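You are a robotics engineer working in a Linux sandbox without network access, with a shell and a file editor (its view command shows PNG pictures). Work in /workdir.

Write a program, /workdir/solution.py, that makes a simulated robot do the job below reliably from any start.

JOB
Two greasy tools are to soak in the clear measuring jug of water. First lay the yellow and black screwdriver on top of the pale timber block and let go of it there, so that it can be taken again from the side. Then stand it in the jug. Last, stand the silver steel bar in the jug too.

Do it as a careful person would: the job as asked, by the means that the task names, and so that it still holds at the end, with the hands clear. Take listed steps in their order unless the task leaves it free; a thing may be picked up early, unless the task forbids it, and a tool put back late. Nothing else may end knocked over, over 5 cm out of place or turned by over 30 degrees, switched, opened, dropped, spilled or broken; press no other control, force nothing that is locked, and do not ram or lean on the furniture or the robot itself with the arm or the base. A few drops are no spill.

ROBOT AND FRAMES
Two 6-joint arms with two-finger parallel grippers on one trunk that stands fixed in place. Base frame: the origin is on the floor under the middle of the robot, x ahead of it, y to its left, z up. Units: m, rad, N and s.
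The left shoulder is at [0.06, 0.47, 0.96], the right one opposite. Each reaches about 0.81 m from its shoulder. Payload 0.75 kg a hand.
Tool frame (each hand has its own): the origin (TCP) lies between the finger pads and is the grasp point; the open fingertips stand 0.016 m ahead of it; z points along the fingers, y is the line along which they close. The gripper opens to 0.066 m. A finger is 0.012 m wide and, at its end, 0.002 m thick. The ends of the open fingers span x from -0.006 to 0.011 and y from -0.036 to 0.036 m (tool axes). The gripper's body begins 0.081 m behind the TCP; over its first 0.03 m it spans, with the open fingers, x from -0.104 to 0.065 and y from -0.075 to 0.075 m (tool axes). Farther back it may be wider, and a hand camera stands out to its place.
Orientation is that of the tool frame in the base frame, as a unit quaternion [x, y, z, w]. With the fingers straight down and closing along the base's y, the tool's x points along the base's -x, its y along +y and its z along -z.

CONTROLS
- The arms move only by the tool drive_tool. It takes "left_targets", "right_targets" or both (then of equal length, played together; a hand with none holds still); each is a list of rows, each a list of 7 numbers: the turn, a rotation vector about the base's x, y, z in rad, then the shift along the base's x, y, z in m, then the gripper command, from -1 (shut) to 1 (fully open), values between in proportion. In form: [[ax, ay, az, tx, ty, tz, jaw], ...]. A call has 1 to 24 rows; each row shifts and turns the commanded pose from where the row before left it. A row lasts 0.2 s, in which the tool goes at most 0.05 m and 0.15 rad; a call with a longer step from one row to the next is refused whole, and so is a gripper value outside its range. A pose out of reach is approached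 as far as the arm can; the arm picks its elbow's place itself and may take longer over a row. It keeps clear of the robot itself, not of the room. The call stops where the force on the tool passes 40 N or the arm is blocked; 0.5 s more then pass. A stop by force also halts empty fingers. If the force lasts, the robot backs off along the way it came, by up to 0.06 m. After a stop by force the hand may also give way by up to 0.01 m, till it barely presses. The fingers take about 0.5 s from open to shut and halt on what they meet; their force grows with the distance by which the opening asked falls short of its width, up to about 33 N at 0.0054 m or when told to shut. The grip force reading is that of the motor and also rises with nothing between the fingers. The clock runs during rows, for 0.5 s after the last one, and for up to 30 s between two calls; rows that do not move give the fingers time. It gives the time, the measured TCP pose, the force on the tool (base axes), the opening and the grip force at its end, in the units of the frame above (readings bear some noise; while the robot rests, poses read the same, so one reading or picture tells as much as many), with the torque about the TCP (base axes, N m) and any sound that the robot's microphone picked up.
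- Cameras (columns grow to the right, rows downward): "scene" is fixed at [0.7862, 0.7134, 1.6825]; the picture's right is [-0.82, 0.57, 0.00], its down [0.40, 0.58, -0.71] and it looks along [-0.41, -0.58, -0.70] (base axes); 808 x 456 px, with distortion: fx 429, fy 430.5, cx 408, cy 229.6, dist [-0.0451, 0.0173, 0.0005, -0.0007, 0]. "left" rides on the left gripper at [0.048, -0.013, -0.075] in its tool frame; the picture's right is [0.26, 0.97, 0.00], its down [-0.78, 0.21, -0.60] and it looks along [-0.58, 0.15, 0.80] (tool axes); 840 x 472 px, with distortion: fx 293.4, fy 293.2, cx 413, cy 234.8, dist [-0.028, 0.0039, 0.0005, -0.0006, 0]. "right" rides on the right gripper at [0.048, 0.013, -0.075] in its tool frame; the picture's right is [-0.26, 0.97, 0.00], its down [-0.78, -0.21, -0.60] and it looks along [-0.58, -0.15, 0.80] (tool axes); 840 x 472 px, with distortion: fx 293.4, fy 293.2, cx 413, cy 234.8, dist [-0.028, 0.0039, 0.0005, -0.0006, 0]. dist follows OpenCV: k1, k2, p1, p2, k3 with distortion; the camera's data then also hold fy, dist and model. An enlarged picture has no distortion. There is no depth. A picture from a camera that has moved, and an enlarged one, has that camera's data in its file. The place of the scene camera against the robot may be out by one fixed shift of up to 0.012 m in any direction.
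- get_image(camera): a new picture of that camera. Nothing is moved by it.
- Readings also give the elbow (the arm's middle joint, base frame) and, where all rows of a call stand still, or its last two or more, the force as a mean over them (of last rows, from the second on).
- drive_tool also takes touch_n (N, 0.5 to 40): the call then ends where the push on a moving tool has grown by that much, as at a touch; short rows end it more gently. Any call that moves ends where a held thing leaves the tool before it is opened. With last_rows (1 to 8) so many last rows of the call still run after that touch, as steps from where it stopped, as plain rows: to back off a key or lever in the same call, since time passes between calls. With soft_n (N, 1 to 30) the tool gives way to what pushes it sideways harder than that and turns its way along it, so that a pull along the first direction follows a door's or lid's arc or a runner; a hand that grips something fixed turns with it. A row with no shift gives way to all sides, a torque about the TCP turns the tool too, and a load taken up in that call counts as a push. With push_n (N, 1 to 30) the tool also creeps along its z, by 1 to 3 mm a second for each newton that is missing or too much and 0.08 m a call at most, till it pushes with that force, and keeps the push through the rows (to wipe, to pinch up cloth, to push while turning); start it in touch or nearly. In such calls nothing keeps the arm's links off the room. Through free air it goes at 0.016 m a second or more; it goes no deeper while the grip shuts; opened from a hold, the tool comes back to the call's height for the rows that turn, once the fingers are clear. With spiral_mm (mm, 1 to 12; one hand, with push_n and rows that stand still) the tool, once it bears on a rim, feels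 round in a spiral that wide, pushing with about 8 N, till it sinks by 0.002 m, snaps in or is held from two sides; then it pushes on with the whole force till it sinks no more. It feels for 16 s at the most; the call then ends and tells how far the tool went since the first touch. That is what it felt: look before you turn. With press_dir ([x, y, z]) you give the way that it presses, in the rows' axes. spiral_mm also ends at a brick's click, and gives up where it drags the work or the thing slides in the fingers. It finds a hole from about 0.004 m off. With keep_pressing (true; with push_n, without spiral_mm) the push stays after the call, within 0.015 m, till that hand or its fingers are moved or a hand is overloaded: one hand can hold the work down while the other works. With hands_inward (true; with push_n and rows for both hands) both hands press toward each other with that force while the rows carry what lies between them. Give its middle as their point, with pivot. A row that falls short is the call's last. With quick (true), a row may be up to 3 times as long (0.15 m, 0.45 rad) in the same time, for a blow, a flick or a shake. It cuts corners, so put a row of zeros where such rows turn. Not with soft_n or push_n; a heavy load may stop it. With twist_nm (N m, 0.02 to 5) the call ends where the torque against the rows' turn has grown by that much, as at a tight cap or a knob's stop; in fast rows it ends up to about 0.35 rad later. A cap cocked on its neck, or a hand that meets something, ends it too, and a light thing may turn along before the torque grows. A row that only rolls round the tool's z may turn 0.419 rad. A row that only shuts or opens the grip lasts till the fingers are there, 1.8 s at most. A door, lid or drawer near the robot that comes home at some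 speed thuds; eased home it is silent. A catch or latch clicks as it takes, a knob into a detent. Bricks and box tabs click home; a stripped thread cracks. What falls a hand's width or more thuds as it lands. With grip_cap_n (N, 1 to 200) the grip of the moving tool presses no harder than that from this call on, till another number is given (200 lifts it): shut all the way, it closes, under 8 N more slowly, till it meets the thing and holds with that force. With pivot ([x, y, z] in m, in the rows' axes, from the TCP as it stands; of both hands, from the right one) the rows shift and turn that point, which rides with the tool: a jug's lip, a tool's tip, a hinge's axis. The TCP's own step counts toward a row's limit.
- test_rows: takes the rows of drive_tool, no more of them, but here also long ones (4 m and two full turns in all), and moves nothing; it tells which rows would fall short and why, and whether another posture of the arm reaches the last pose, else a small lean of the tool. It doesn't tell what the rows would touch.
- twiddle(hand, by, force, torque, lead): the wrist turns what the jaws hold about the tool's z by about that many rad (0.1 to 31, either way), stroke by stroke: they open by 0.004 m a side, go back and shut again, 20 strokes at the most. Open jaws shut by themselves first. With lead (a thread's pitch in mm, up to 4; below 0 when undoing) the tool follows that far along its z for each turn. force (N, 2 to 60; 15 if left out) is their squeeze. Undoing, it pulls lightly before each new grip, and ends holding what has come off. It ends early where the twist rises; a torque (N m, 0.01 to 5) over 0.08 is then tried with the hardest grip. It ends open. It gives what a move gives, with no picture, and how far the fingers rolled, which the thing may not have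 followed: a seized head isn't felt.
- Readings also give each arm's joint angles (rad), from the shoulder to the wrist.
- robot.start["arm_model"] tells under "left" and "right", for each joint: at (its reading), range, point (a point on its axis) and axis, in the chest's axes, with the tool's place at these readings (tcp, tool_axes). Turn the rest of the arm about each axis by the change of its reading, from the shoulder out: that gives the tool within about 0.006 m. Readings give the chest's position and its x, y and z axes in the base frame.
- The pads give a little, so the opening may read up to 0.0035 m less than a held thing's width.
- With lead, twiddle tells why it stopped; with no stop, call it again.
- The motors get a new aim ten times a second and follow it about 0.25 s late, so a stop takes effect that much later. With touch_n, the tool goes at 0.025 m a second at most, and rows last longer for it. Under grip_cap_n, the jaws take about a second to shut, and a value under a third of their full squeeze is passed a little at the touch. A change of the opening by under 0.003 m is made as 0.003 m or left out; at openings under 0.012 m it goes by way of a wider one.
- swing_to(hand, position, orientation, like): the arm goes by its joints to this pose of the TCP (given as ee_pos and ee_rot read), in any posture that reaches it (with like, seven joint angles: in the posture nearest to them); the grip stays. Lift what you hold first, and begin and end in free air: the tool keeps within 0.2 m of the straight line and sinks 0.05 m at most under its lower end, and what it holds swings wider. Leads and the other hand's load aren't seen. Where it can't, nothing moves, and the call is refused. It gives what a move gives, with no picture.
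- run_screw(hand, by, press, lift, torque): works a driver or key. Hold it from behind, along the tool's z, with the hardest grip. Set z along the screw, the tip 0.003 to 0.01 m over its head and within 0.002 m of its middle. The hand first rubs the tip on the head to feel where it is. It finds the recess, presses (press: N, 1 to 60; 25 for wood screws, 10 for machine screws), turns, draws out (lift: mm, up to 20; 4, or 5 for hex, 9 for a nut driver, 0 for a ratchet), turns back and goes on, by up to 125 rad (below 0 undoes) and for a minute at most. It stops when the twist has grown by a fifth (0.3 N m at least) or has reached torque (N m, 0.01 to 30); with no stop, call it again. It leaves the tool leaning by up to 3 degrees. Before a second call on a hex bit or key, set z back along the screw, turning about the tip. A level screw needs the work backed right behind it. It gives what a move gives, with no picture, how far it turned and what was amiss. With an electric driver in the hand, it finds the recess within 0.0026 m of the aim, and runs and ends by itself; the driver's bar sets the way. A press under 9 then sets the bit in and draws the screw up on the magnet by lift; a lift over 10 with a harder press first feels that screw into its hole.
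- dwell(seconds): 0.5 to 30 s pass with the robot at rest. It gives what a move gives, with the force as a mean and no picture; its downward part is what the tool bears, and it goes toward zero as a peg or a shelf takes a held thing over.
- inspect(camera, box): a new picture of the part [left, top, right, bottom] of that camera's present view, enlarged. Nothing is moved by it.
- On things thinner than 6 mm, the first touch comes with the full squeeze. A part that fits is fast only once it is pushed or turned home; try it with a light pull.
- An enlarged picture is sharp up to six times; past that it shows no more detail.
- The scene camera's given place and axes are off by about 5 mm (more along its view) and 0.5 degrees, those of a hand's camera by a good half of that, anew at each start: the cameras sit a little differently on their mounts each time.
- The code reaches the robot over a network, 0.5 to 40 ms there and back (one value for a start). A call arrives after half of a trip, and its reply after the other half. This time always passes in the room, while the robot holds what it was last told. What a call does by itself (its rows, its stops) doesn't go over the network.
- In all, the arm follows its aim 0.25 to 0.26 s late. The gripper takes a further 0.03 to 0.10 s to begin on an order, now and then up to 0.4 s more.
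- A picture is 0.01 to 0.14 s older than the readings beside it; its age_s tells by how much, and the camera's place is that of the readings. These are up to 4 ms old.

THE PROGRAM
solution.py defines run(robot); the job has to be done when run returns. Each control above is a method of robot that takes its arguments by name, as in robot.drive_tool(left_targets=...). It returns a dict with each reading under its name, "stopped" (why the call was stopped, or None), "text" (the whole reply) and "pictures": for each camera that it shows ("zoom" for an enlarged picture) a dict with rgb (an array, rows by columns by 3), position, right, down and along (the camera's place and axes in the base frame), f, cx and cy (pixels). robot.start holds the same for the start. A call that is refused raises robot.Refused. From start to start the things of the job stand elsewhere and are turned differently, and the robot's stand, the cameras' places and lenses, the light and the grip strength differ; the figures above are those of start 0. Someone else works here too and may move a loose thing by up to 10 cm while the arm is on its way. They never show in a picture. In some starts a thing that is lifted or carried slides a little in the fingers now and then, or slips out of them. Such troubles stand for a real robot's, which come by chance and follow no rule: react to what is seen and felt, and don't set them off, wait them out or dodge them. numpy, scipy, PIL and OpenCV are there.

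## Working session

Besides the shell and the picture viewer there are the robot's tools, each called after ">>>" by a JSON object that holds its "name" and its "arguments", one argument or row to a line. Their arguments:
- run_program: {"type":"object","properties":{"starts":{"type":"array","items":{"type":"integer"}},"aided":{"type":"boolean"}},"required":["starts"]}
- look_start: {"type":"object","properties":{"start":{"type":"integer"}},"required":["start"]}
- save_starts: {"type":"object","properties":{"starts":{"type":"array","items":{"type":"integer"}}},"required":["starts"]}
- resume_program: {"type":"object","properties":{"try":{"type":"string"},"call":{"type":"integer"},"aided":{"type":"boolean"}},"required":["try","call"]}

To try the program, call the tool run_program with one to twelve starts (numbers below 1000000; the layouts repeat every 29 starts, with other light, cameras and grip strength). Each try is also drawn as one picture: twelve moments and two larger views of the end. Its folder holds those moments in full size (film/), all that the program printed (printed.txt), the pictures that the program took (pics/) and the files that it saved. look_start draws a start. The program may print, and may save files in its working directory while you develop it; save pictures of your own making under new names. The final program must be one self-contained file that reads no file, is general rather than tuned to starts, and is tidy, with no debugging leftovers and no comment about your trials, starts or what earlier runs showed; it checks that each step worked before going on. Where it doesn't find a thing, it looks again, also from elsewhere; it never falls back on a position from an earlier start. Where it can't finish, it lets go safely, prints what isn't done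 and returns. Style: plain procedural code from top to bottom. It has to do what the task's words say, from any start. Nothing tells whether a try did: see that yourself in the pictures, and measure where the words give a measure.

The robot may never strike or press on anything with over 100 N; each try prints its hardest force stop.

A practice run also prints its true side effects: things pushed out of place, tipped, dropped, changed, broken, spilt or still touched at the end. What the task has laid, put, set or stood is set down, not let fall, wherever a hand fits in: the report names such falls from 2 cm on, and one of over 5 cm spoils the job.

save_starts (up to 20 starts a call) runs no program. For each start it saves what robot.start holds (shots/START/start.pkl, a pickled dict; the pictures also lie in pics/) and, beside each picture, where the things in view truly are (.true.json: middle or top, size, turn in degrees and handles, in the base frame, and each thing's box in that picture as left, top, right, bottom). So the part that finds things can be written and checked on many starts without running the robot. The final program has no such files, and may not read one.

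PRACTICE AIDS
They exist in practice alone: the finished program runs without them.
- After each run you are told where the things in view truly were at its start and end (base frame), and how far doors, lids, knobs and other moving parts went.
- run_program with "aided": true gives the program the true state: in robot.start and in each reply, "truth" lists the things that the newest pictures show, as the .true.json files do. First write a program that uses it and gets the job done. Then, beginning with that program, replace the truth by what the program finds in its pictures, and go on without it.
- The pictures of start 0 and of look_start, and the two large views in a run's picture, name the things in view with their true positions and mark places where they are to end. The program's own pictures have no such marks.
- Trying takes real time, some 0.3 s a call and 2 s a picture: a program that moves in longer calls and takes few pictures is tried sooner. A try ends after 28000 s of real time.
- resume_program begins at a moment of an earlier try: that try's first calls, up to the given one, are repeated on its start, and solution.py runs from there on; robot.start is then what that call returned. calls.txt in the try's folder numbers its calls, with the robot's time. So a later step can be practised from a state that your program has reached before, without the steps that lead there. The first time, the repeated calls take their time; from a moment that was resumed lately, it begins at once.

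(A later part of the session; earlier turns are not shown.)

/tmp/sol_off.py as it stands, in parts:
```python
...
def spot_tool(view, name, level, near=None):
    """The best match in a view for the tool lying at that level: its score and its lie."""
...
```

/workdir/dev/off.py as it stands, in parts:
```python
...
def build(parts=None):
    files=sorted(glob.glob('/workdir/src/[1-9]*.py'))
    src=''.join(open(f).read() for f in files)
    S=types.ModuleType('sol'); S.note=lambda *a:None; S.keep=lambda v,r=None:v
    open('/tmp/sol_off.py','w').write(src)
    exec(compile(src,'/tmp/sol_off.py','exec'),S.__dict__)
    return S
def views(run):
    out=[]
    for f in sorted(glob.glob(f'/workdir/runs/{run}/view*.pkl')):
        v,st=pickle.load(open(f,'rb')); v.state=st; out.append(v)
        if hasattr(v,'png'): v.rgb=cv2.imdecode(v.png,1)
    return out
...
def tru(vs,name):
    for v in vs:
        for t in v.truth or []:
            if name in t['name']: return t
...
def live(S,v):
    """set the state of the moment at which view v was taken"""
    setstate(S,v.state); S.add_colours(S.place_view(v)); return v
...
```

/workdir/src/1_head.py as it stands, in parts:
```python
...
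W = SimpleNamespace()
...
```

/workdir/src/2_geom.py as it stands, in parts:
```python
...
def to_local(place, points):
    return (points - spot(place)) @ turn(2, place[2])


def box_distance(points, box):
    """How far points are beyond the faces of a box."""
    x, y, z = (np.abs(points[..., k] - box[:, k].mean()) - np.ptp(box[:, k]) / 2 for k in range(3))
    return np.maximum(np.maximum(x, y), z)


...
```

>>> {"name": "run_program", "arguments": {
  "starts": [290021,348022,406023,464024,522025,580026,638027,696028,754000,812001,870002,928003]
}}

```text
start 290021: the program ran to its end; ended at 316 s after 149 calls; force stops 0; side effects: none; picture: runs/035_start290021/film.png
truly, at the start (base frame, m): cross screwdriver middle [0.321, 0.347, 0.875], turned 175.0 degrees; small pale timber block middle [0.318, 0.072, 0.92], turned 88.0 degrees; measuring jug middle [0.596, -0.178, 0.932], turned -33.0 degrees; extension bar middle [0.27, -0.285, 0.869], turned -47.0 degrees; conveyor start button middle [0.532, 0.27, 0.929], slid to -0.0 (shut 0.0, open 0.004)
truly, at the end (base frame, m): cross screwdriver middle [0.598, -0.186, 0.959], turned 129.0 degrees; small pale timber block middle [0.318, 0.072, 0.92], turned 88.0 degrees; measuring jug middle [0.596, -0.178, 0.932], turned -33.0 degrees; extension bar middle [0.595, -0.156, 0.936], turned -163.0 degrees; syringe plunger middle [0.63, 0.572, 0.876], slid to -0.0 (shut 0.0, open 0.066)
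truly, parts that move: conveyor start button slides from 0 (shut) to 4 (open) mm: -0 at the start, -0 to -0 on the way, -0 at the end; syringe plunger slides from 0 (shut) to 66 (open) mm: -0 at the start, -0 to -0 on the way, -0 at the end; line main switch turns from 0 (shut) to 90 (open) degrees: 90 at the start, 90 to 90 on the way, 90 at the end; speed dial turns from 0 (shut) to 100 (open) degrees: 50 at the start, 50 to 50 on the way, 50 at the end; conveyor emergency stop slides from 0 (shut) to 8 (open) mm: 0 at the start, 0 to 0 on the way, 0 at the end; jog button slides from 0 (shut) to 4 (open) mm: -0 at the start, -0 to -0 on the way, -0 at the end; counter zero button slides from 0 (shut) to 4 (open) mm: -0 at the start, -0 to -0 on the way, -0 at the end; conveyor stop button slides from 0 (shut) to 4 (open) mm: -0 at the start, -0 to -0 on the way, -0 at the end

start 348022: the program ran to its end; ended at 323 s after 147 calls; force stops 0; side effects: none; picture: runs/035_start348022/film.png
truly, at the start (base frame, m): cross screwdriver middle [0.414, 0.396, 0.875], turned 79.0 degrees; small pale timber block middle [0.346, 0.089, 0.92], turned 72.0 degrees; measuring jug middle [0.569, -0.042, 0.932], turned -18.0 degrees; extension bar middle [0.297, -0.241, 0.869], turned -122.0 degrees; line main switch middle [0.538, 0.142, 0.932], turned to 90.0 degrees (shut 0.0, open 90.0); counter zero button middle [0.532, 0.194, 0.929], slid to -0.0 (shut 0.0, open 0.004); jog button middle [0.532, 0.236, 0.929], slid to -0.0 (shut 0.0, open 0.004); conveyor stop button middle [0.532, 0.278, 0.929], slid to -0.0 (shut 0.0, open 0.004); conveyor start button middle [0.532, 0.32, 0.929], slid to -0.0 (shut 0.0, open 0.004); conveyor emergency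 stop middle [0.63, 0.142, 0.951], slid to 0.0 (shut 0.0, open 0.008); speed dial middle [0.617, 0.21, 0.933], turned to 50.0 degrees (shut 0.0, open 100.0)
truly, at the end (base frame, m): cross screwdriver middle [0.553, -0.041, 0.954], turned 48.0 degrees; small pale timber block middle [0.346, 0.089, 0.92], turned 73.0 degrees; measuring jug middle [0.569, -0.042, 0.932], turned -17.0 degrees; extension bar middle [0.517, -0.017, 0.938], turned 19.0 degrees; conveyor start button middle [0.532, 0.32, 0.929], slid to -0.0 (shut 0.0, open 0.004); conveyor stop button middle [0.532, 0.278, 0.929], slid to -0.0 (shut 0.0, open 0.004); jog button middle [0.532, 0.236, 0.929], slid to -0.0 (shut 0.0, open 0.004); syringe plunger middle [0.63, 0.622, 0.876], slid to -0.0 (shut 0.0, open 0.066)
truly, parts that move: line main switch turns from 0 (shut) to 90 (open) degrees: 90 at the start, 90 to 90 on the way, 90 at the end; counter zero button slides from 0 (shut) to 4 (open) mm: -0 at the start, -0 to -0 on the way, -0 at the end; jog button slides from 0 (shut) to 4 (open) mm: -0 at the start, -0 to -0 on the way, -0 at the end; conveyor stop button slides from 0 (shut) to 4 (open) mm: -0 at the start, -0 to -0 on the way, -0 at the end; conveyor start button slides from 0 (shut) to 4 (open) mm: -0 at the start, -0 to -0 on the way, -0 at the end; conveyor emergency stop slides from 0 (shut) to 8 (open) mm: 0 at the start, 0 to 0 on the way, 0 at the end; speed dial turns from 0 (shut) to 100 (open) degrees: 50 at the start, 50 to 50 on the way, 50 at the end; loading table right drawer slides from 0 (shut) to 340 (open) mm: 0 at the start, 0 to 0 on the way, 0 at the end

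start 406023: the program ran to its end; ended at 347 s after 155 calls; force stops 0; side effects: none; picture: runs/035_start406023/film.png
truly, at the start (base frame, m): cross screwdriver middle [0.302, 0.414, 0.875], turned -146.0 degrees; small pale timber block middle [0.302, -0.03, 0.92], turned 96.0 degrees; measuring jug middle [0.58, -0.052, 0.932], turned -69.0 degrees; extension bar middle [0.302, -0.204, 0.869], turned 12.0 degrees; counter zero button middle [0.532, 0.144, 0.929], slid to -0.0 (shut 0.0, open 0.004); jog button middle [0.532, 0.186, 0.929], slid to -0.0 (shut 0.0, open 0.004); line main switch middle [0.538, 0.092, 0.932], turned to 90.0 degrees (shut 0.0, open 90.0); conveyor stop button middle [0.532, 0.228, 0.929], slid to -0.0 (shut 0.0, open 0.004); conveyor start button middle [0.532, 0.27, 0.929], slid to -0.0 (shut 0.0, open 0.004); speed dial middle [0.617, 0.16, 0.933], turned to 50.0 degrees (shut 0.0, open 100.0); conveyor emergency stop middle [0.63, 0.092, 0.951], slid to 0.0 (shut 0.0, open 0.008)
truly, at the end (base frame, m): cross screwdriver middle [0.574, -0.044, 0.954], turned 37.0 degrees; small pale timber block middle [0.302, -0.03, 0.92], turned 96.0 degrees; measuring jug middle [0.58, -0.052, 0.932], turned -69.0 degrees; extension bar middle [0.585, -0.01, 0.939], turned -103.0 degrees; conveyor start button middle [0.532, 0.27, 0.929], slid to -0.0 (shut 0.0, open 0.004); syringe plunger middle [0.633, 0.603, 0.876], slid to -0.0 (shut 0.0, open 0.066); conveyor stop button middle [0.532, 0.228, 0.929], slid to -0.0 (shut 0.0, open 0.004); syringe plunger middle [0.636, 0.631, 0.876], slid to -0.0 (shut 0.0, open 0.066)
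truly, parts that move: counter zero button slides from 0 (shut) to 4 (open) mm: -0 at the start, -0 to -0 on the way, -0 at the end; jog button slides from 0 (shut) to 4 (open) mm: -0 at the start, -0 to -0 on the way, -0 at the end; line main switch turns from 0 (shut) to 90 (open) degrees: 90 at the start, 90 to 90 on the way, 90 at the end; conveyor stop button slides from 0 (shut) to 4 (open) mm: -0 at the start, -0 to -0 on the way, -0 at the end; conveyor start button slides from 0 (shut) to 4 (open) mm: -0 at the start, -0 to -0 on the way, -0 at the end; speed dial turns from 0 (shut) to 100 (open) degrees: 50 at the start, 50 to 50 on the way, 50 at the end; conveyor emergency stop slides from 0 (shut) to 8 (open) mm: 0 at the start, 0 to 0 on the way, 0 at the end; syringe plunger slides from 0 (shut) to 66 (open) mm: -0 at the start, -0 to -0 on the way, -0 at the end

start 464024: the program ran to its end; ended at 353 s after 155 calls; force stops 0; side effects: none; picture: runs/035_start464024/film.png
truly, at the start (base frame, m): cross screwdriver middle [0.381, 0.33, 0.875], turned -5.0 degrees; small pale timber block middle [0.343, 0.135, 0.92], turned 101.0 degrees; measuring jug middle [0.589, -0.036, 0.932], turned -156.0 degrees; extension bar middle [0.465, -0.256, 0.869], turned 4.0 degrees; line main switch middle [0.538, 0.142, 0.932], turned to 90.0 degrees (shut 0.0, open 90.0); counter zero button middle [0.532, 0.194, 0.929], slid to -0.0 (shut 0.0, open 0.004); jog button middle [0.532, 0.236, 0.929], slid to -0.0 (shut 0.0, open 0.004); conveyor stop button middle [0.532, 0.278, 0.929], slid to -0.0 (shut 0.0, open 0.004); conveyor start button middle [0.532, 0.32, 0.929], slid to -0.0 (shut 0.0, open 0.004); conveyor emergency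 stop middle [0.63, 0.142, 0.951], slid to 0.0 (shut 0.0, open 0.008)
truly, at the end (base frame, m): cross screwdriver middle [0.592, -0.039, 0.952], turned 85.0 degrees; small pale timber block middle [0.343, 0.135, 0.92], turned 101.0 degrees; measuring jug middle [0.589, -0.036, 0.932], turned -156.0 degrees; extension bar middle [0.591, -0.014, 0.929], turned 21.0 degrees; conveyor start button middle [0.532, 0.32, 0.929], slid to -0.0 (shut 0.0, open 0.004); conveyor stop button middle [0.532, 0.278, 0.929], slid to -0.0 (shut 0.0, open 0.004); jog button middle [0.532, 0.236, 0.929], slid to -0.0 (shut 0.0, open 0.004)
truly, parts that move: line main switch turns from 0 (shut) to 90 (open) degrees: 90 at the start, 90 to 90 on the way, 90 at the end; counter zero button slides from 0 (shut) to 4 (open) mm: -0 at the start, -0 to -0 on the way, -0 at the end; jog button slides from 0 (shut) to 4 (open) mm: -0 at the start, -0 to -0 on the way, -0 at the end; conveyor stop button slides from 0 (shut) to 4 (open) mm: -0 at the start, -0 to -0 on the way, -0 at the end; conveyor start button slides from 0 (shut) to 4 (open) mm: -0 at the start, -0 to -0 on the way, -0 at the end; conveyor emergency stop slides from 0 (shut) to 8 (open) mm: 0 at the start, 0 to 0 on the way, 0 at the end; speed dial turns from 0 (shut) to 100 (open) degrees: 50 at the start, 50 to 50 on the way, 50 at the end; loading table right drawer slides from 0 (shut) to 340 (open) mm: 0 at the start, 0 to 0 on the way, 0 at the end

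start 522025: the program ran to its end; ended at 538 s after 262 calls; force stops 0; side effects: none; picture: runs/035_start522025/film.png
truly, at the start (base frame, m): cross screwdriver middle [0.418, 0.389, 0.875], turned 48.0 degrees; small pale timber block middle [0.358, 0.105, 0.92], turned -124.0 degrees; measuring jug middle [0.602, -0.009, 0.932], turned 67.0 degrees; extension bar middle [0.4, -0.251, 0.869], turned -158.0 degrees; counter zero button middle [0.582, 0.194, 0.929], slid to -0.0 (shut 0.0, open 0.004); jog button middle [0.582, 0.236, 0.929], slid to -0.0 (shut 0.0, open 0.004); conveyor stop button middle [0.582, 0.278, 0.929], slid to -0.0 (shut 0.0, open 0.004); line main switch middle [0.588, 0.142, 0.932], turned to 90.0 degrees (shut 0.0, open 90.0); conveyor start button middle [0.582, 0.32, 0.929], slid to -0.0 (shut 0.0, open 0.004)
truly, at the end (base frame, m): cross screwdriver middle [0.593, -0.029, 0.952], turned 64.0 degrees; small pale timber block middle [0.358, 0.105, 0.92], turned -124.0 degrees; measuring jug middle [0.602, -0.009, 0.932], turned 67.0 degrees; extension bar middle [0.566, -0.024, 0.936], turned 65.0 degrees; conveyor start button middle [0.582, 0.32, 0.929], slid to -0.0 (shut 0.0, open 0.004); conveyor stop button middle [0.582, 0.278, 0.929], slid to -0.0 (shut 0.0, open 0.004)
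truly, parts that move: counter zero button slides from 0 (shut) to 4 (open) mm: -0 at the start, -0 to -0 on the way, -0 at the end; jog button slides from 0 (shut) to 4 (open) mm: -0 at the start, -0 to -0 on the way, -0 at the end; conveyor stop button slides from 0 (shut) to 4 (open) mm: -0 at the start, -0 to -0 on the way, -0 at the end; line main switch turns from 0 (shut) to 90 (open) degrees: 90 at the start, 90 to 90 on the way, 90 at the end; conveyor start button slides from 0 (shut) to 4 (open) mm: -0 at the start, -0 to -0 on the way, -0 at the end; speed dial turns from 0 (shut) to 100 (open) degrees: 50 at the start, 50 to 50 on the way, 50 at the end; conveyor emergency stop slides from 0 (shut) to 8 (open) mm: 0 at the start, 0 to 0 on the way, 0 at the end; loading table right drawer slides from 0 (shut) to 340 (open) mm: 0 at the start, 0 to 0 on the way, 0 at the end
Trying again: the bar slipped out of the fingers.

start 580026: the program ran to its end; ended at 426 s after 204 calls; force stops 0; side effects: none; picture: runs/035_start580026/film.png
truly, at the start (base frame, m): cross screwdriver middle [0.398, 0.412, 0.875], turned 162.0 degrees; small pale timber block middle [0.335, 0.209, 0.92], turned 34.0 degrees; measuring jug middle [0.538, -0.17, 0.932], turned -71.0 degrees; extension bar middle [0.331, -0.248, 0.869], turned -143.0 degrees; line main switch middle [0.538, 0.142, 0.932], turned to 90.0 degrees (shut 0.0, open 90.0); counter zero button middle [0.532, 0.194, 0.929], slid to -0.0 (shut 0.0, open 0.004); jog button middle [0.532, 0.236, 0.929], slid to -0.0 (shut 0.0, open 0.004); conveyor stop button middle [0.532, 0.278, 0.929], slid to -0.0 (shut 0.0, open 0.004); conveyor start button middle [0.532, 0.32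, 0.929], slid to -0.0 (shut 0.0, open 0.004)
truly, at the end (base frame, m): cross screwdriver middle [0.551, -0.181, 0.964], turned 146.0 degrees; small pale timber block middle [0.335, 0.209, 0.92], turned 34.0 degrees; measuring jug middle [0.538, -0.17, 0.932], turned -71.0 degrees; extension bar middle [0.552, -0.135, 0.938], turned -148.0 degrees; conveyor start button middle [0.532, 0.32, 0.929], slid to -0.0 (shut 0.0, open 0.004); conveyor stop button middle [0.532, 0.278, 0.929], slid to -0.0 (shut 0.0, open 0.004); jog button middle [0.532, 0.236, 0.929], slid to -0.0 (shut 0.0, open 0.004)
truly, parts that move: line main switch turns from 0 (shut) to 90 (open) degrees: 90 at the start, 90 to 90 on the way, 90 at the end; counter zero button slides from 0 (shut) to 4 (open) mm: -0 at the start, -0 to -0 on the way, -0 at the end; jog button slides from 0 (shut) to 4 (open) mm: -0 at the start, -0 to -0 on the way, -0 at the end; conveyor stop button slides from 0 (shut) to 4 (open) mm: -0 at the start, -0 to -0 on the way, -0 at the end; conveyor start button slides from 0 (shut) to 4 (open) mm: -0 at the start, -0 to -0 on the way, -0 at the end; speed dial turns from 0 (shut) to 100 (open) degrees: 50 at the start, 50 to 50 on the way, 50 at the end; conveyor emergency stop slides from 0 (shut) to 8 (open) mm: 0 at the start, 0 to 0 on the way, 0 at the end; loading table right drawer slides from 0 (shut) to 340 (open) mm: 0 at the start, 0 to 0 on the way, 0 at the end
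Trying again: the bar is no longer where it was.

start 638027: the program ran to its end; ended at 462 s after 191 calls; force stops 0; side effects: none; picture: runs/035_start638027/film.png
truly, at the start (base frame, m): cross screwdriver middle [0.454, 0.338, 0.875], turned -60.0 degrees; small pale timber block middle [0.405, -0.036, 0.92], turned 100.0 degrees; measuring jug middle [0.691, -0.133, 0.932], turned -144.0 degrees; extension bar middle [0.394, -0.319, 0.869], turned -110.0 degrees
truly, at the end (base frame, m): cross screwdriver middle [0.691, -0.134, 0.951], turned 94.0 degrees; small pale timber block middle [0.405, -0.036, 0.92], turned 100.0 degrees; measuring jug middle [0.691, -0.133, 0.932], turned -144.0 degrees; extension bar middle [0.694, -0.108, 0.928], turned 13.0 degrees
truly, parts that move: conveyor start button slides from 0 (shut) to 4 (open) mm: -0 at the start, -0 to -0 on the way, -0 at the end; conveyor stop button slides from 0 (shut) to 4 (open) mm: -0 at the start, -0 to -0 on the way, -0 at the end; jog button slides from 0 (shut) to 4 (open) mm: -0 at the start, -0 to -0 on the way, -0 at the end; counter zero button slides from 0 (shut) to 4 (open) mm: -0 at the start, -0 to -0 on the way, -0 at the end; line main switch turns from 0 (shut) to 90 (open) degrees: 90 at the start, 90 to 90 on the way, 90 at the end; syringe plunger slides from 0 (shut) to 66 (open) mm: -0 at the start, -0 to -0 on the way, -0 at the end; speed dial turns from 0 (shut) to 100 (open) degrees: 50 at the start, 50 to 50 on the way, 50 at the end; conveyor emergency stop slides from 0 (shut) to 8 (open) mm: 0 at the start, 0 to 0 on the way, 0 at the end

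start 696028: the program ran to its end; ended at 419 s after 188 calls; force stops 0; side effects: none; picture: runs/035_start696028/film.png
truly, at the start (base frame, m): cross screwdriver middle [0.409, 0.321, 0.875], turned 40.0 degrees; small pale timber block middle [0.34, 0.142, 0.92], turned 2.0 degrees; measuring jug middle [0.559, -0.112, 0.932], turned -53.0 degrees; extension bar middle [0.331, -0.176, 0.869], turned 145.0 degrees; counter zero button middle [0.532, 0.144, 0.929], slid to -0.0 (shut 0.0, open 0.004); line main switch middle [0.538, 0.092, 0.932], turned to 90.0 degrees (shut 0.0, open 90.0); jog button middle [0.532, 0.186, 0.929], slid to -0.0 (shut 0.0, open 0.004); conveyor stop button middle [0.532, 0.228, 0.929], slid to -0.0 (shut 0.0, open 0.004); conveyor start button middle [0.532, 0.27, 0.929], slid to -0.0 (shut 0.0, open 0.004); speed dial middle [0.617, 0.16, 0.933], turned to 50.0 degrees (shut 0.0, open 100.0); conveyor emergency stop middle [0.63, 0.092, 0.951], slid to 0.0 (shut 0.0, open 0.008)
truly, at the end (base frame, m): cross screwdriver middle [0.559, -0.13, 0.964], turned 115.0 degrees; small pale timber block middle [0.34, 0.142, 0.92], turned 2.0 degrees; measuring jug middle [0.559, -0.112, 0.932], turned -53.0 degrees; extension bar middle [0.552, -0.074, 0.937], turned -87.0 degrees; conveyor start button middle [0.532, 0.27, 0.929], slid to -0.0 (shut 0.0, open 0.004)
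truly, parts that move: counter zero button slides from 0 (shut) to 4 (open) mm: -0 at the start, -0 to -0 on the way, -0 at the end; line main switch turns from 0 (shut) to 90 (open) degrees: 90 at the start, 90 to 90 on the way, 90 at the end; jog button slides from 0 (shut) to 4 (open) mm: -0 at the start, -0 to -0 on the way, -0 at the end; conveyor stop button slides from 0 (shut) to 4 (open) mm: -0 at the start, -0 to -0 on the way, -0 at the end; conveyor start button slides from 0 (shut) to 4 (open) mm: -0 at the start, -0 to -0 on the way, -0 at the end; speed dial turns from 0 (shut) to 100 (open) degrees: 50 at the start, 50 to 50 on the way, 50 at the end; conveyor emergency stop slides from 0 (shut) to 8 (open) mm: 0 at the start, 0 to 0 on the way, 0 at the end; syringe plunger slides from 0 (shut) to 66 (open) mm: -0 at the start, -0 to -0 on the way, -0 at the end
Trying again: the screwdriver is no longer where it was.
Trying again: the screwdriver slipped out of the fingers.

start 754000: the program ran to its end; ended at 340 s after 151 calls; force stops 0; side effects: none; picture: runs/035_start754000/film.png
truly, at the start (base frame, m): cross screwdriver middle [0.505, 0.441, 0.875], turned -62.0 degrees; small pale timber block middle [0.353, 0.15, 0.92], turned -97.0 degrees; measuring jug middle [0.54, -0.005, 0.932], turned 74.0 degrees; extension bar middle [0.423, -0.23, 0.869], turned 161.0 degrees; counter zero button middle [0.582, 0.194, 0.929], slid to -0.0 (shut 0.0, open 0.004); line main switch middle [0.588, 0.142, 0.932], turned to 90.0 degrees (shut 0.0, open 90.0); jog button middle [0.582, 0.236, 0.929], slid to -0.0 (shut 0.0, open 0.004); conveyor stop button middle [0.582, 0.278, 0.929], slid to -0.0 (shut 0.0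, open 0.004)
truly, at the end (base frame, m): cross screwdriver middle [0.538, -0.028, 0.954], turned 43.0 degrees; small pale timber block middle [0.353, 0.15, 0.92], turned -97.0 degrees; measuring jug middle [0.54, -0.005, 0.932], turned 74.0 degrees; extension bar middle [0.551, -0.012, 0.929], turned 129.0 degrees; conveyor start button middle [0.582, 0.32, 0.929], slid to -0.0 (shut 0.0, open 0.004); conveyor stop button middle [0.582, 0.278, 0.929], slid to -0.0 (shut 0.0, open 0.004)
truly, parts that move: counter zero button slides from 0 (shut) to 4 (open) mm: -0 at the start, -0 to -0 on the way, -0 at the end; line main switch turns from 0 (shut) to 90 (open) degrees: 90 at the start, 90 to 90 on the way, 90 at the end; jog button slides from 0 (shut) to 4 (open) mm: -0 at the start, -0 to -0 on the way, -0 at the end; conveyor stop button slides from 0 (shut) to 4 (open) mm: -0 at the start, -0 to -0 on the way, -0 at the end; conveyor start button slides from 0 (shut) to 4 (open) mm: -0 at the start, -0 to -0 on the way, -0 at the end; speed dial turns from 0 (shut) to 100 (open) degrees: 50 at the start, 50 to 50 on the way, 50 at the end; conveyor emergency stop slides from 0 (shut) to 8 (open) mm: 0 at the start, 0 to 0 on the way, 0 at the end; loading table right drawer slides from 0 (shut) to 340 (open) mm: 0 at the start, 0 to 0 on the way, 0 at the end

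start 812001: the program ran to its end; ended at 405 s after 178 calls; force stops 0; side effects: none; picture: runs/035_start812001/film.png
truly, at the start (base frame, m): cross screwdriver middle [0.38, 0.422, 0.875], turned -164.0 degrees; small pale timber block middle [0.34, 0.08, 0.92], turned -90.0 degrees; measuring jug middle [0.508, -0.045, 0.932], turned 110.0 degrees; extension bar middle [0.308, -0.148, 0.869], turned 82.0 degrees; jog button middle [0.582, 0.186, 0.929], slid to -0.0 (shut 0.0, open 0.004); conveyor stop button middle [0.582, 0.228, 0.929], slid to -0.0 (shut 0.0, open 0.004); counter zero button middle [0.582, 0.144, 0.929], slid to -0.0 (shut 0.0, open 0.004); conveyor start button middle [0.582, 0.27, 0.929], slid to -0.0 (shut 0.0, open 0.004); line main switch middle [0.588, 0.092, 0.932], turned to 90.0 degrees (shut 0.0, open 90.0)
truly, at the end (base frame, m): cross screwdriver middle [0.516, -0.067, 0.954], turned 41.0 degrees; small pale timber block middle [0.34, 0.08, 0.92], turned -90.0 degrees; measuring jug middle [0.508, -0.045, 0.932], turned 110.0 degrees; extension bar middle [0.527, -0.048, 0.93], turned 142.0 degrees; conveyor start button middle [0.582, 0.27, 0.929], slid to -0.0 (shut 0.0, open 0.004)
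truly, parts that move: jog button slides from 0 (shut) to 4 (open) mm: -0 at the start, -0 to -0 on the way, -0 at the end; conveyor stop button slides from 0 (shut) to 4 (open) mm: -0 at the start, -0 to -0 on the way, -0 at the end; counter zero button slides from 0 (shut) to 4 (open) mm: -0 at the start, -0 to -0 on the way, -0 at the end; conveyor start button slides from 0 (shut) to 4 (open) mm: -0 at the start, -0 to -0 on the way, -0 at the end; line main switch turns from 0 (shut) to 90 (open) degrees: 90 at the start, 90 to 90 on the way, 90 at the end; speed dial turns from 0 (shut) to 100 (open) degrees: 50 at the start, 50 to 50 on the way, 50 at the end; loading table right drawer slides from 0 (shut) to 340 (open) mm: 0 at the start, 0 to 0 on the way, 0 at the end; conveyor emergency stop slides from 0 (shut) to 8 (open) mm: 0 at the start, 0 to 0 on the way, 0 at the end

start 870002: the program ran to its end; ended at 370 s after 178 calls; force stops 0; side effects: none; picture: runs/035_start870002/film.png
truly, at the start (base frame, m): cross screwdriver middle [0.351, 0.388, 0.875], turned 71.0 degrees; small pale timber block middle [0.319, 0.128, 0.92], turned 156.0 degrees; measuring jug middle [0.569, -0.155, 0.932], turned -116.0 degrees; extension bar middle [0.268, -0.247, 0.869], turned 62.0 degrees; conveyor start button middle [0.532, 0.27, 0.929], slid to -0.0 (shut 0.0, open 0.004); conveyor stop button middle [0.532, 0.228, 0.929], slid to -0.0 (shut 0.0, open 0.004); jog button middle [0.532, 0.186, 0.929], slid to -0.0 (shut 0.0, open 0.004); syringe plunger middle [0.63, 0.572, 0.876], slid to -0.0 (shut 0.0, open 0.066)
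truly, at the end (base frame, m): cross screwdriver middle [0.559, -0.132, 0.962], turned -47.0 degrees; small pale timber block middle [0.319, 0.128, 0.92], turned 156.0 degrees; measuring jug middle [0.57, -0.155, 0.932], turned -116.0 degrees; extension bar middle [0.572, -0.161, 0.935], turned -121.0 degrees; conveyor start button middle [0.532, 0.27, 0.929], slid to -0.0 (shut 0.0, open 0.004); syringe plunger middle [0.63, 0.572, 0.876], slid to -0.0 (shut 0.0, open 0.066)
truly, parts that move: conveyor start button slides from 0 (shut) to 4 (open) mm: -0 at the start, -0 to -0 on the way, -0 at the end; conveyor stop button slides from 0 (shut) to 4 (open) mm: -0 at the start, -0 to -0 on the way, -0 at the end; jog button slides from 0 (shut) to 4 (open) mm: -0 at the start, -0 to -0 on the way, -0 at the end; syringe plunger slides from 0 (shut) to 66 (open) mm: -0 at the start, -0 to -0 on the way, -0 at the end; counter zero button slides from 0 (shut) to 4 (open) mm: -0 at the start, -0 to -0 on the way, -0 at the end; speed dial turns from 0 (shut) to 100 (open) degrees: 50 at the start, 50 to 50 on the way, 50 at the end; line main switch turns from 0 (shut) to 90 (open) degrees: 90 at the start, 90 to 90 on the way, 90 at the end; conveyor emergency stop slides from 0 (shut) to 8 (open) mm: 0 at the start, 0 to 0 on the way, 0 at the end
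Trying again: the screwdriver slipped out of the fingers.

start 928003: the program ran to its end; ended at 456 s after 211 calls; force stops 1, the hardest at 47 N; side effects: none; picture: runs/035_start928003/film.png
truly, at the start (base frame, m): cross screwdriver middle [0.558, 0.274, 0.875], turned -106.0 degrees; small pale timber block middle [0.373, 0.068, 0.92], turned 68.0 degrees; measuring jug middle [0.597, -0.147, 0.932], turned 38.0 degrees; extension bar middle [0.328, -0.202, 0.869], turned -75.0 degrees
truly, at the end (base frame, m): cross screwdriver middle [0.581, -0.167, 0.95], turned 99.0 degrees; small pale timber block middle [0.373, 0.068, 0.92], turned 68.0 degrees; measuring jug middle [0.596, -0.147, 0.932], turned 38.0 degrees; extension bar middle [0.583, -0.144, 0.929], turned -7.0 degrees
truly, parts that move: conveyor start button slides from 0 (shut) to 4 (open) mm: -0 at the start, -0 to -0 on the way, -0 at the end; conveyor stop button slides from 0 (shut) to 4 (open) mm: -0 at the start, -0 to -0 on the way, -0 at the end; jog button slides from 0 (shut) to 4 (open) mm: -0 at the start, -0 to -0 on the way, -0 at the end; counter zero button slides from 0 (shut) to 4 (open) mm: -0 at the start, -0 to -0 on the way, -0 at the end; line main switch turns from 0 (shut) to 90 (open) degrees: 90 at the start, 90 to 90 on the way, 90 at the end; loading table right drawer slides from 0 (shut) to 340 (open) mm: 0 at the start, 0 to 0 on the way, 0 at the end; speed dial turns from 0 (shut) to 100 (open) degrees: 50 at the start, 50 to 50 on the way, 50 at the end; conveyor emergency stop slides from 0 (shut) to 8 (open) mm: 0 at the start, 0 to 0 on the way, 0 at the end
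Trying again: the screwdriver slipped out of the fingers.
```

```bash
cd /workdir && cat > dev/seq.py <<'E'
import sys
for r in sys.argv[1:]:
    out = ""
    for l in open(r + "/calls.txt"):
        p = l.split()
        if len(p) < 4: continue
        if int(p[0]) % 10 == 1: out += " [%s@%.0f]" % (p[0], float(p[1]))
        out += {"drive_tool": "d", "inspect": "I", "get_image": "g", "swing_to": "S", "dwell": "W"}[p[3]]
    print(r, out)
E
python dev/seq.py runs/035_start928003 runs/035_start522025 runs/027_start1011
```

```text
runs/035_start928003  [1@1]SdSdgIddgd [11@20]gdgddgddgd [21@44]gdgdgddggI [31@67]dgdIdgdddg [41@88]ddgdddSSWd [51@104]dddSdIddgd [61@127]ddgdgddddd [71@141]gIgdgIdddg [81@160]IgddIIdddd [91@182]Idgddgdgdd [101@206]ddddgIgdgI [111@227]dddgIgdIId [121@245]ddddgdddgd [131@273]IIddgdddgd [141@299]gdddddgIgd [151@316]gIddgIgddI [161@339]IddddIdddg [171@373]ddgdgddddd [181@383]ddddgIgdgI [191@404]dddgIgdIId [201@428]ddddgdddgd [211@456]I
runs/035_start522025  [1@1]SdSdgIddgd [11@20]gdgdgddgdg [21@44]dgdgddggId [31@64]gdIdgddgdd [41@82]dgdddddgIg [51@99]dgIddgIgdI [61@115]IddddIdgdd [71@141]gdgdddddgI [81@152]gdgIddgIgd [91@173]IIdddddgdd [101@204]dgdIIdgddg [111@221]dgddddgIgd [121@236]gIddgIgdII [131@260]dddddIddgd [141@282]gdgIIIIdgd [151@294]gdgIIdgddd [161@320]dgdgIgdgdd [171@338]gddgddddgd [181@361]ddSSWddIdd [191@378]gdgdgIIIId [201@388]gdgdgIIdgd [211@409]dddgIgdgdg [221@430]dddgddgdgd [231@455]dddgIgdgId [241@484]ddgIgddIId [251@507]dddddgdddg [261@538]dI
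runs/027_start1011  [1@1]SdSdgIddgd [11@21]gdgdgddgdg [21@46]dgdgddggId [31@67]gdIIIIIIII [41@75]Idgddgddgd [51@93]dgdddddgIg [61@110]dgIdSSWddd [71@124]IIIIIIIIId [81@131]dgdgddgdgd [91@146]ddddIIgdgI [101@166]ddgIgdIIdd [111@184]ddIdgdddgd [121@211]dgdddddgIg [131@226]dgIddgIgdI [141@244]Idddddgddd [151@275]gdIIdgddgd [161@293]gddddgIgdg [171@314]IddgIgdIId [181@339]ddddIddgdd [191@371]gdgIWddIdd [201@387]gddgdgdddd [211@421]gIgdgIddgI [221@440]gdIIWdgIgd [231@464]gIdgIgdIId [241@482]ddddgdddgd [251@511]I
```

View /workdir/runs/035_start522025/film.png

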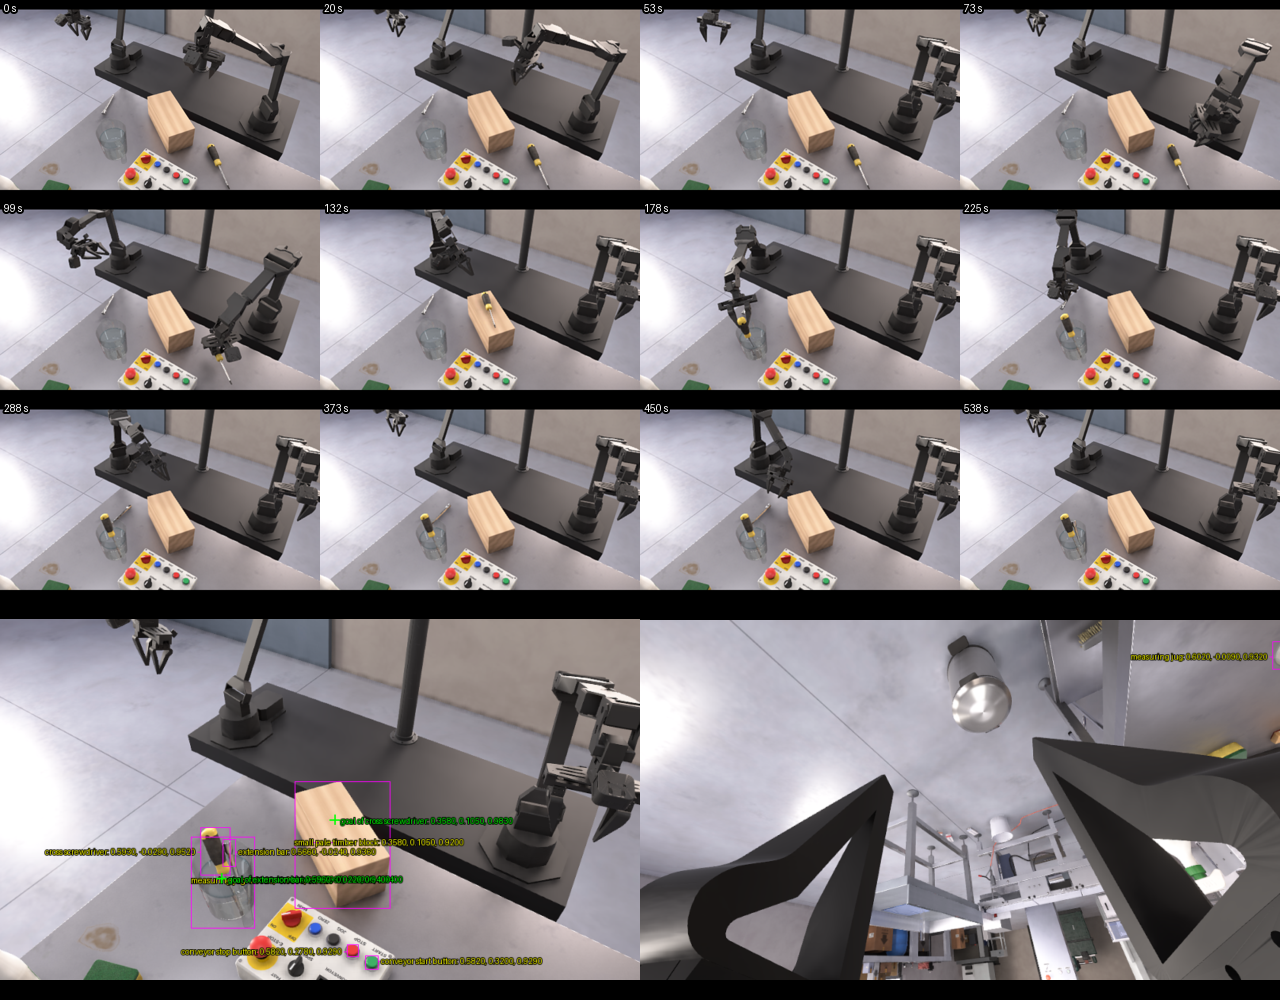

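```bash
cd /workdir && cat > dev/v_calls.py <<'E'
"""montage of the pictures that get_image / inspect calls returned: run first last"""
import sys, glob, os, re
from PIL import Image, ImageDraw
r, a, b = sys.argv[1], int(sys.argv[2]), int(sys.argv[3])
import json
fs = sorted(glob.glob(r + "/pics/*.png"))
print(len(fs), [os.path.basename(f) for f in fs[:14]])
print(open(fs[-1][:-4] + ".json").read()[:600] if os.path.exists(fs[-1][:-4] + ".json") else "")
E
python dev/v_calls.py runs/035_start522025 1 2; ls runs/035_start522025/pics/*.png | xargs -n1 basename | sed 's/.png//; s/_right/R/; s/_left/L/; s/_zoom/Z/; s/_scene/S/' | xargs | cut -c700-1500
```

```text
119 ['000_left.png', '000_right.png', '000_scene.png', '006_scene.png', '007_zoom.png', '011_left.png', '014_left.png', '016_left.png', '019_left.png', '023_right.png', '025_right.png', '028_right.png', '030_right.png', '034_scene.png']
{"position": [0.9707, 0.4707, 1.7131], "right": [-0.551, 0.8345, 0.0], "down": [0.5722, 0.3777, -0.728], "along": [-0.6075, -0.4011, -0.6856], "f": 1015.0, "cx": 632.0, "cy": 91.4, "age_s": 0.085}
```

```bash
cd /workdir && cat > dev/v_calls.py <<'E'
"""montage of the pictures that get_image / inspect calls returned: run first last"""
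import sys, glob, os, re
from PIL import Image, ImageDraw
r, a, b = sys.argv[1], int(sys.argv[2]), int(sys.argv[3])
fs = sorted(glob.glob(r + "/pics/*.png"))[3:]
calls = [int(l.split()[0]) for l in open(r + "/calls.txt") if len(l.split()) >= 4 and l.split()[3] in ("inspect", "get_image")]
print(len(fs), len(calls))
sel = [(c, f) for c, f in zip(calls, fs) if a <= c <= b]
cols = 3 if len(sel) <= 12 else 4; w = 1560 // cols; h = w * 472 // 840
S = Image.new("RGB", (cols * w, ((len(sel) - 1) // cols + 1) * h))
for k, (c, f) in enumerate(sel):
    im = Image.open(f).convert("RGB").resize((w, h))
    ImageDraw.Draw(im).text((3, 3), "%d %s" % (c, os.path.basename(f)), fill="red")
    S.paste(im, (k % cols * w, k // cols * h))
if os.path.exists("pics/a.png"): os.remove("pics/a.png")
S.save("pics/a.png")
E
python dev/v_calls.py runs/035_start522025 136 176
```

```text
116 116
```

View /workdir/pics/a.png

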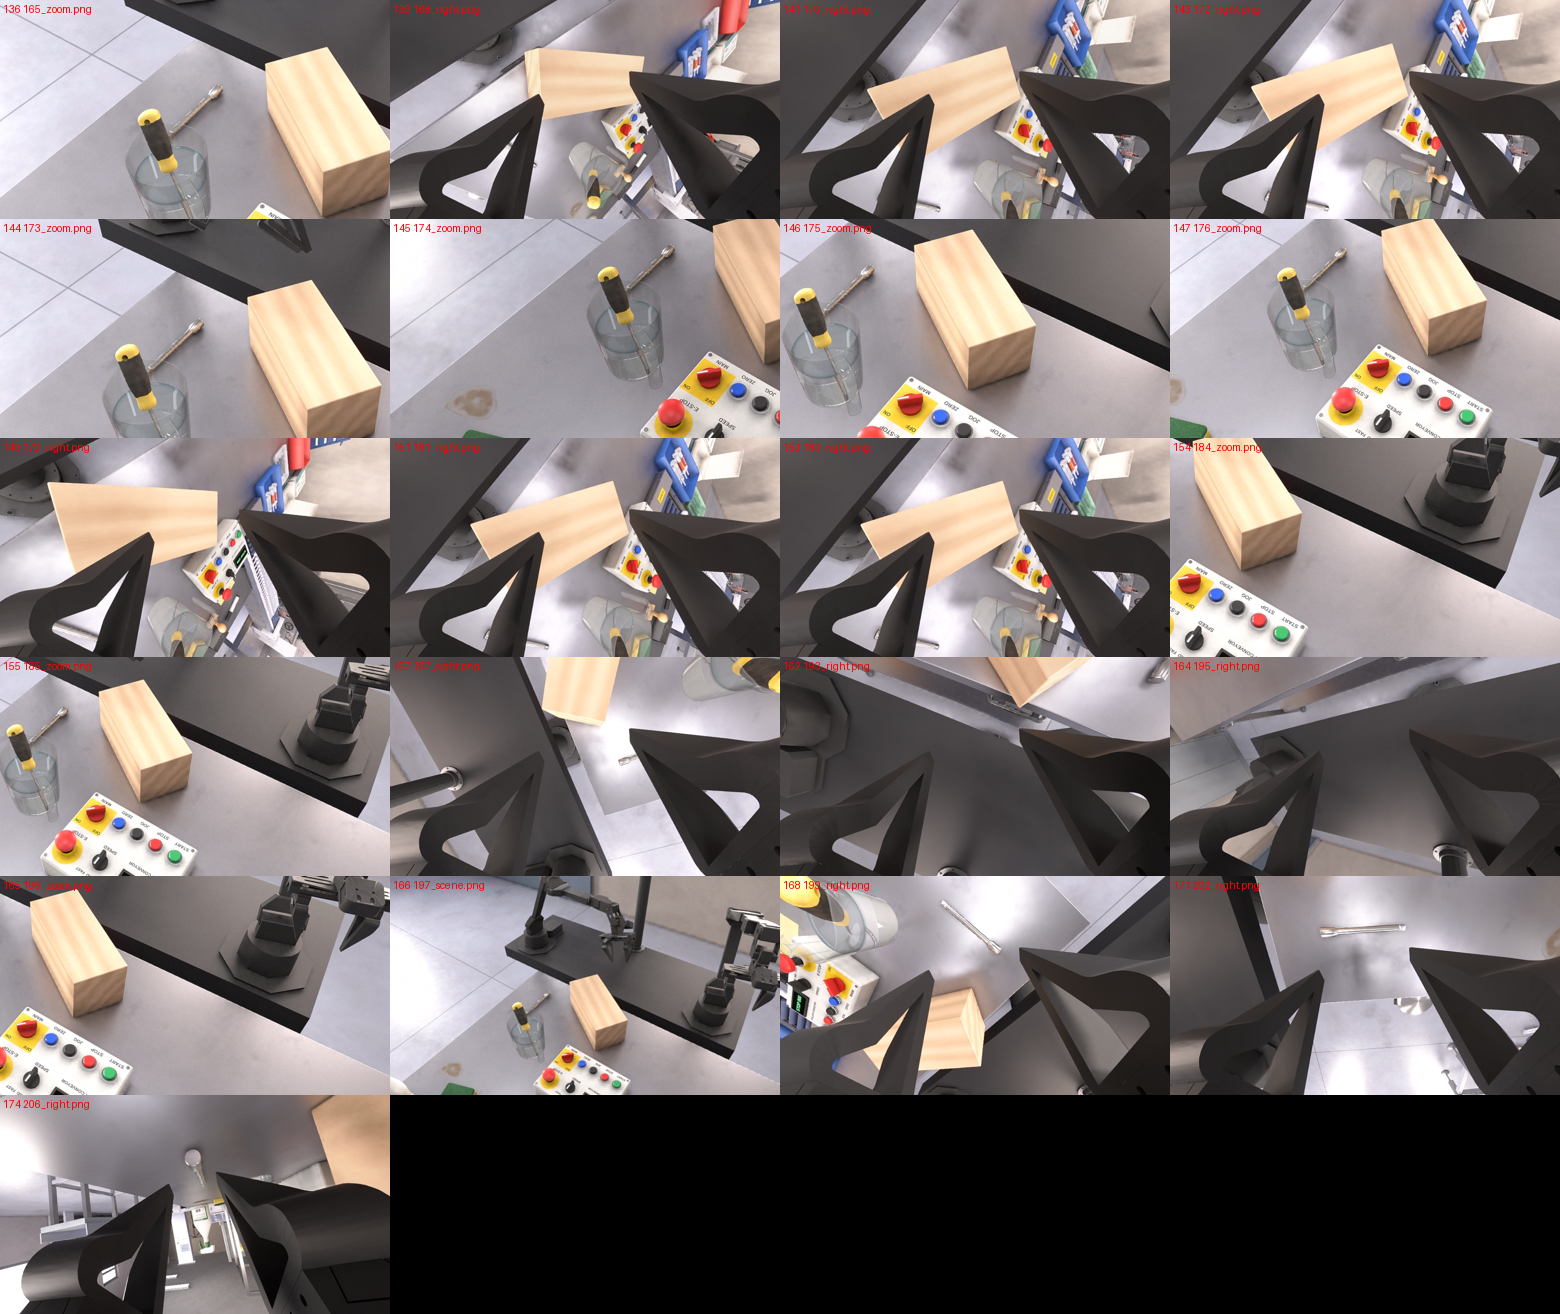

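```bash
cd /workdir && cat dev/off.py; grep -n "W.tag" src/*.py | cut -c1-140; ls -d runs/*/ | while read d; do [ -f $d/view001.pkl ] && echo $d; done | cut -c6-8 | sort | uniq -c | xargs; nproc; grep -n "def locate" -A24 src/8_find.py; grep -n "def close_look" -A16 src/8_find.py
```

```text
import sys,glob,pickle,numpy as np,cv2,time,os
sys.path.insert(0,'/workdir/dev')
from util import mosaic,load
import types
def build(parts=None):
    files=sorted(glob.glob('/workdir/src/[1-9]*.py'))
    src=''.join(open(f).read() for f in files)
    S=types.ModuleType('sol'); S.note=lambda *a:None; S.keep=lambda v,r=None:v
    open('/tmp/sol_off.py','w').write(src)
    exec(compile(src,'/tmp/sol_off.py','exec'),S.__dict__)
    return S
def views(run):
    out=[]
    for f in sorted(glob.glob(f'/workdir/runs/{run}/view*.pkl')):
        v,st=pickle.load(open(f,'rb')); v.state=st; out.append(v)
        if hasattr(v,'png'): v.rgb=cv2.imdecode(v.png,1)
    return out
def setstate(S,st):
    import copy
    S.W.__dict__.clear(); S.W.__dict__.update(copy.deepcopy({k:v for k,v in st.items() if k!='reading'})); S.W.reading=st['reading']; S.W.random=np.random.default_rng(0)
def tru(vs,name):
    for v in vs:
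        for t in v.truth or []:
            if name in t['name']: return t
def place(t): return np.r_[t['centre'][:2],np.radians(t['yaw'])]
np.set_printoptions(suppress=True,precision=3,linewidth=200)
def prep(S,run):
    vs=views(run); setstate(S,vs[0].state)
    if not hasattr(S.W,'stated_shoulder'): S.W.stated_shoulder=dict(S.W.shoulder)
    if not hasattr(S.W,'cast'): S.W.cast={v.camera:S.colour_cast(v.rgb) for v in vs[:3]}
    for v in vs:
        if v.dist is None and run<'011':
            k=min(1,abs((.88-v.place[2])/v.axes[2,2])/v.focal[0]/S.PIXEL)
            v.rgb=cv2.resize(v.rgb,None,fx=k,fy=k,interpolation=cv2.INTER_LINEAR); v.focal=v.focal*k; v.middle=(v.middle+.5)*k-.5
    for v in vs: S.add_colours(S.place_view(v))
    return vs
def dots(im,px,col,sc=1,r=1):
    for p in px.reshape(-1,2):
        if np.abs(p).max()<5000: cv2.circle(im,(int(round((p[0]+.5)*sc-.5)),int(round((p[1]+.5)*sc-.5))),r,col,-1)
def calibrated(S,run):
    vs=prep(S,run); W=S.W
    W.offsets,W.fixes,W.block,W.shoulder=pickle.load(open(f'/workdir/runs/{run}/cal.pk','rb'))
    for v in vs: S.place_view(v)
    shift=np.r_[(W.block-place(tru(vs,'timber')))[:2],0]
    return vs,shift
def crop(S,v,middle,radius,size=400):
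    c=S.project(v,middle); r=v.focal[0]*radius/S.depth_of(v,middle); k=size/(2*r)
    im=cv2.warpAffine(v.rgb,np.array([[k,0,size/2-k*c[0]],[0,k,size/2-k*c[1]]]),(size,size),flags=cv2.INTER_CUBIC)
    return im,lambda P:(S.project(v,P)-c)*k+size/2
RUNS=[os.path.basename(r) for r in sorted(glob.glob('/workdir/runs/010_*'))]
def live(S,v):
    """set the state of the moment at which view v was taken"""
    setstate(S,v.state); S.add_colours(S.place_view(v)); return v
def outline(S,im,pr,v,name,lie,col=(255,0,0)):
    a,r=S.TOOLS[name].profile; s=np.linspace(a[0],a[-1],24); side=S.unit(np.cross(lie[1],v.place-lie[0]))
    for g in(-1,1): dots(im,pr(lie[0]+s[:,None]*lie[1]+g*np.interp(s,a,r)[:,None]*side),col)
src/8_find.py:121:    W.tag = "calib"  # DEBUG
src/8_find.py:123:    W.tag = "survey"  # DEBUG
src/8_find.py:136:    W.tag = "close " + name  # DEBUG
src/8_find.py:154:        W.tag = "search"  # DEBUG
src/8_find.py:157:        W.tag = "search"  # DEBUG
src/8_find.py:199:    W.tag = "standing " + name  # DEBUG
src/8_find.py:220:    W.tag = "watch " + W.held[hand][0]  # DEBUG
src/8_find.py:262:    W.tag = "hold " + name  # DEBUG
src/8_find.py:264:    W.tag = "hold " + name; W.hold_views = [v.number for v in views], [v.number for v in before]  # DEBUG
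src/8_find.py:274:    W.tag = "places"  # DEBUG
src/9_flow.py:8:    W.tag = "pregrasp " + name  # DEBUG
src/9_flow.py:85:    W.tag = "release " + name; look("scene", plan.lie[0]); report("before release", name, plan.lie, 0)  # DEBUG
6 016 12 017 3 018 12 019 12 020 12 026 1 028 4 032
2
161:def locate(name, hand=None):
162-    """Find a tool that lies on the table or on the block, and measure its lie with that hand or the nearer one."""
163-    near = W.last_seen[name]
164-    W.tools.pop(name, None)
165-    park(*HANDS)
166-    refuted = []
167-    for view in search_views(near):
168-        score, lie = best_sighting(view, name)
169-        report("sighting", name, lie, score)  # DEBUG
170-        if score > 0.55 and not any(length(lie[0] - point) < 0.03 for point in refuted):
171-            refuted.append(lie[0])
172-            lie = close_look(hand or nearer_hand(lie[0]), name, lie)
173-            if lie is not None:
174-                W.tools[name], W.last_seen[name] = lie, lie[0]
175-                return lie
176-    raise NotFound("the %s is not to be found" % name)
177-
178-
179-def jug_views():
180-    """Views of the jug from all cameras, and from the same postures as the earlier ones if there are any."""
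181-    middle = spot(W.jug, JUG_RIM - 0.01)
182-    lean = W.tools["screwdriver"][1] if "screwdriver" in W.tools else UP
183-    views = []
184-    for hand, earlier in zip_longest(HANDS, W.jug_views[:2]):
185-        park(OTHER[hand])
134:def close_look(hand, name, lie):
135-    """The tool's exact lie as a hand's camera sees it from near, or None if it is not about there."""
136-    W.tag = "close " + name  # DEBUG
137-    for dip, least, within in ((1.57, 0.72, 0.04), (1.57, 0.72, 0.04), (1.1, 0.62, 0.008)):
138-        score, seen = best_sighting(view_from_above(hand, middle_and_ends(name, lie), 0.26, dip), name, lie[0])
139-        report("close", name, seen, score)  # DEBUG
140-        if score < 0.5:
141-            return None
142-        if score > least and length(seen[0] - lie[0]) < within:
143-            return seen
144-        lie = seen
145-    return None
146-
147-
148-def search_views(near):
149-    """Views in which a tool may show, one after another, beginning near that point."""
150-    x, y = grid((-0.22, 0.02), (-0.38, -0.12, 0.14, 0.4))
```

```bash
cd /workdir && cat > dev/t_false.py <<'E'
from off import *
from multiprocessing import Pool
S=build()
def one(run):
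    vs=views(run); out=[]
    later=[v for v in vs if v.tag=='search']
    if not later or not any(v.truth for v in vs): return out
    st=later[0].state; T={}
    shift=np.r_[st['block'][:2]-tru(vs,'timber')['centre'][:2],0]
    for n in ('extension bar','screwdriver'): T[n]=tru(vs,n)
    np_=0
    for v in vs:
        for t in v.truth or []:
            for n in T:
                if n in t['name']: T[n]=t
        if v.tag=='places': np_+=1
        if not (v.tag in ('calib','search','close bar','standing screwdriver') or (v.tag=='places' and np_ in (3,4))): continue
        if v.tag=='calib': v.state=st
        live(S,v)
        for level in (S.TABLE,S.BLOCK_TOP):
            sc,lie=S.spot_tool(v,'bar',level)
            if lie is None: continue
            d=np.linalg.norm(lie[0]-shift-T['extension bar']['centre']); ds=np.linalg.norm(lie[0]-shift-T['screwdriver']['centre'])
            out.append((run,v.number,v.tag,v.camera,level>S.TABLE,float(sc),float(d),float(ds),lie,float(-S.box_distance(S.to_local(S.W.block,lie[0])*[1,1,0]+[0,0,.92],S.BLOCK_BOX))))
    return out
if __name__=='__main__':
    runs=[os.path.basename(os.path.dirname(f)) for f in sorted(glob.glob('/workdir/runs/0[12][0689]_*/view001.pkl'))]
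    runs=[r for r in runs if r>='018']
    t=time.time()
    with Pool(2) as p: res=sum(p.map(one,runs,1),[])
    pickle.dump(res,open(sys.argv[1],'wb')); print(len(runs),len(res),time.time()-t)
E
cd dev && OMP_NUM_THREADS=1 timeout 570 python t_false.py /tmp/false0.pk
```

```text
40 1742 390.27826833724976
```

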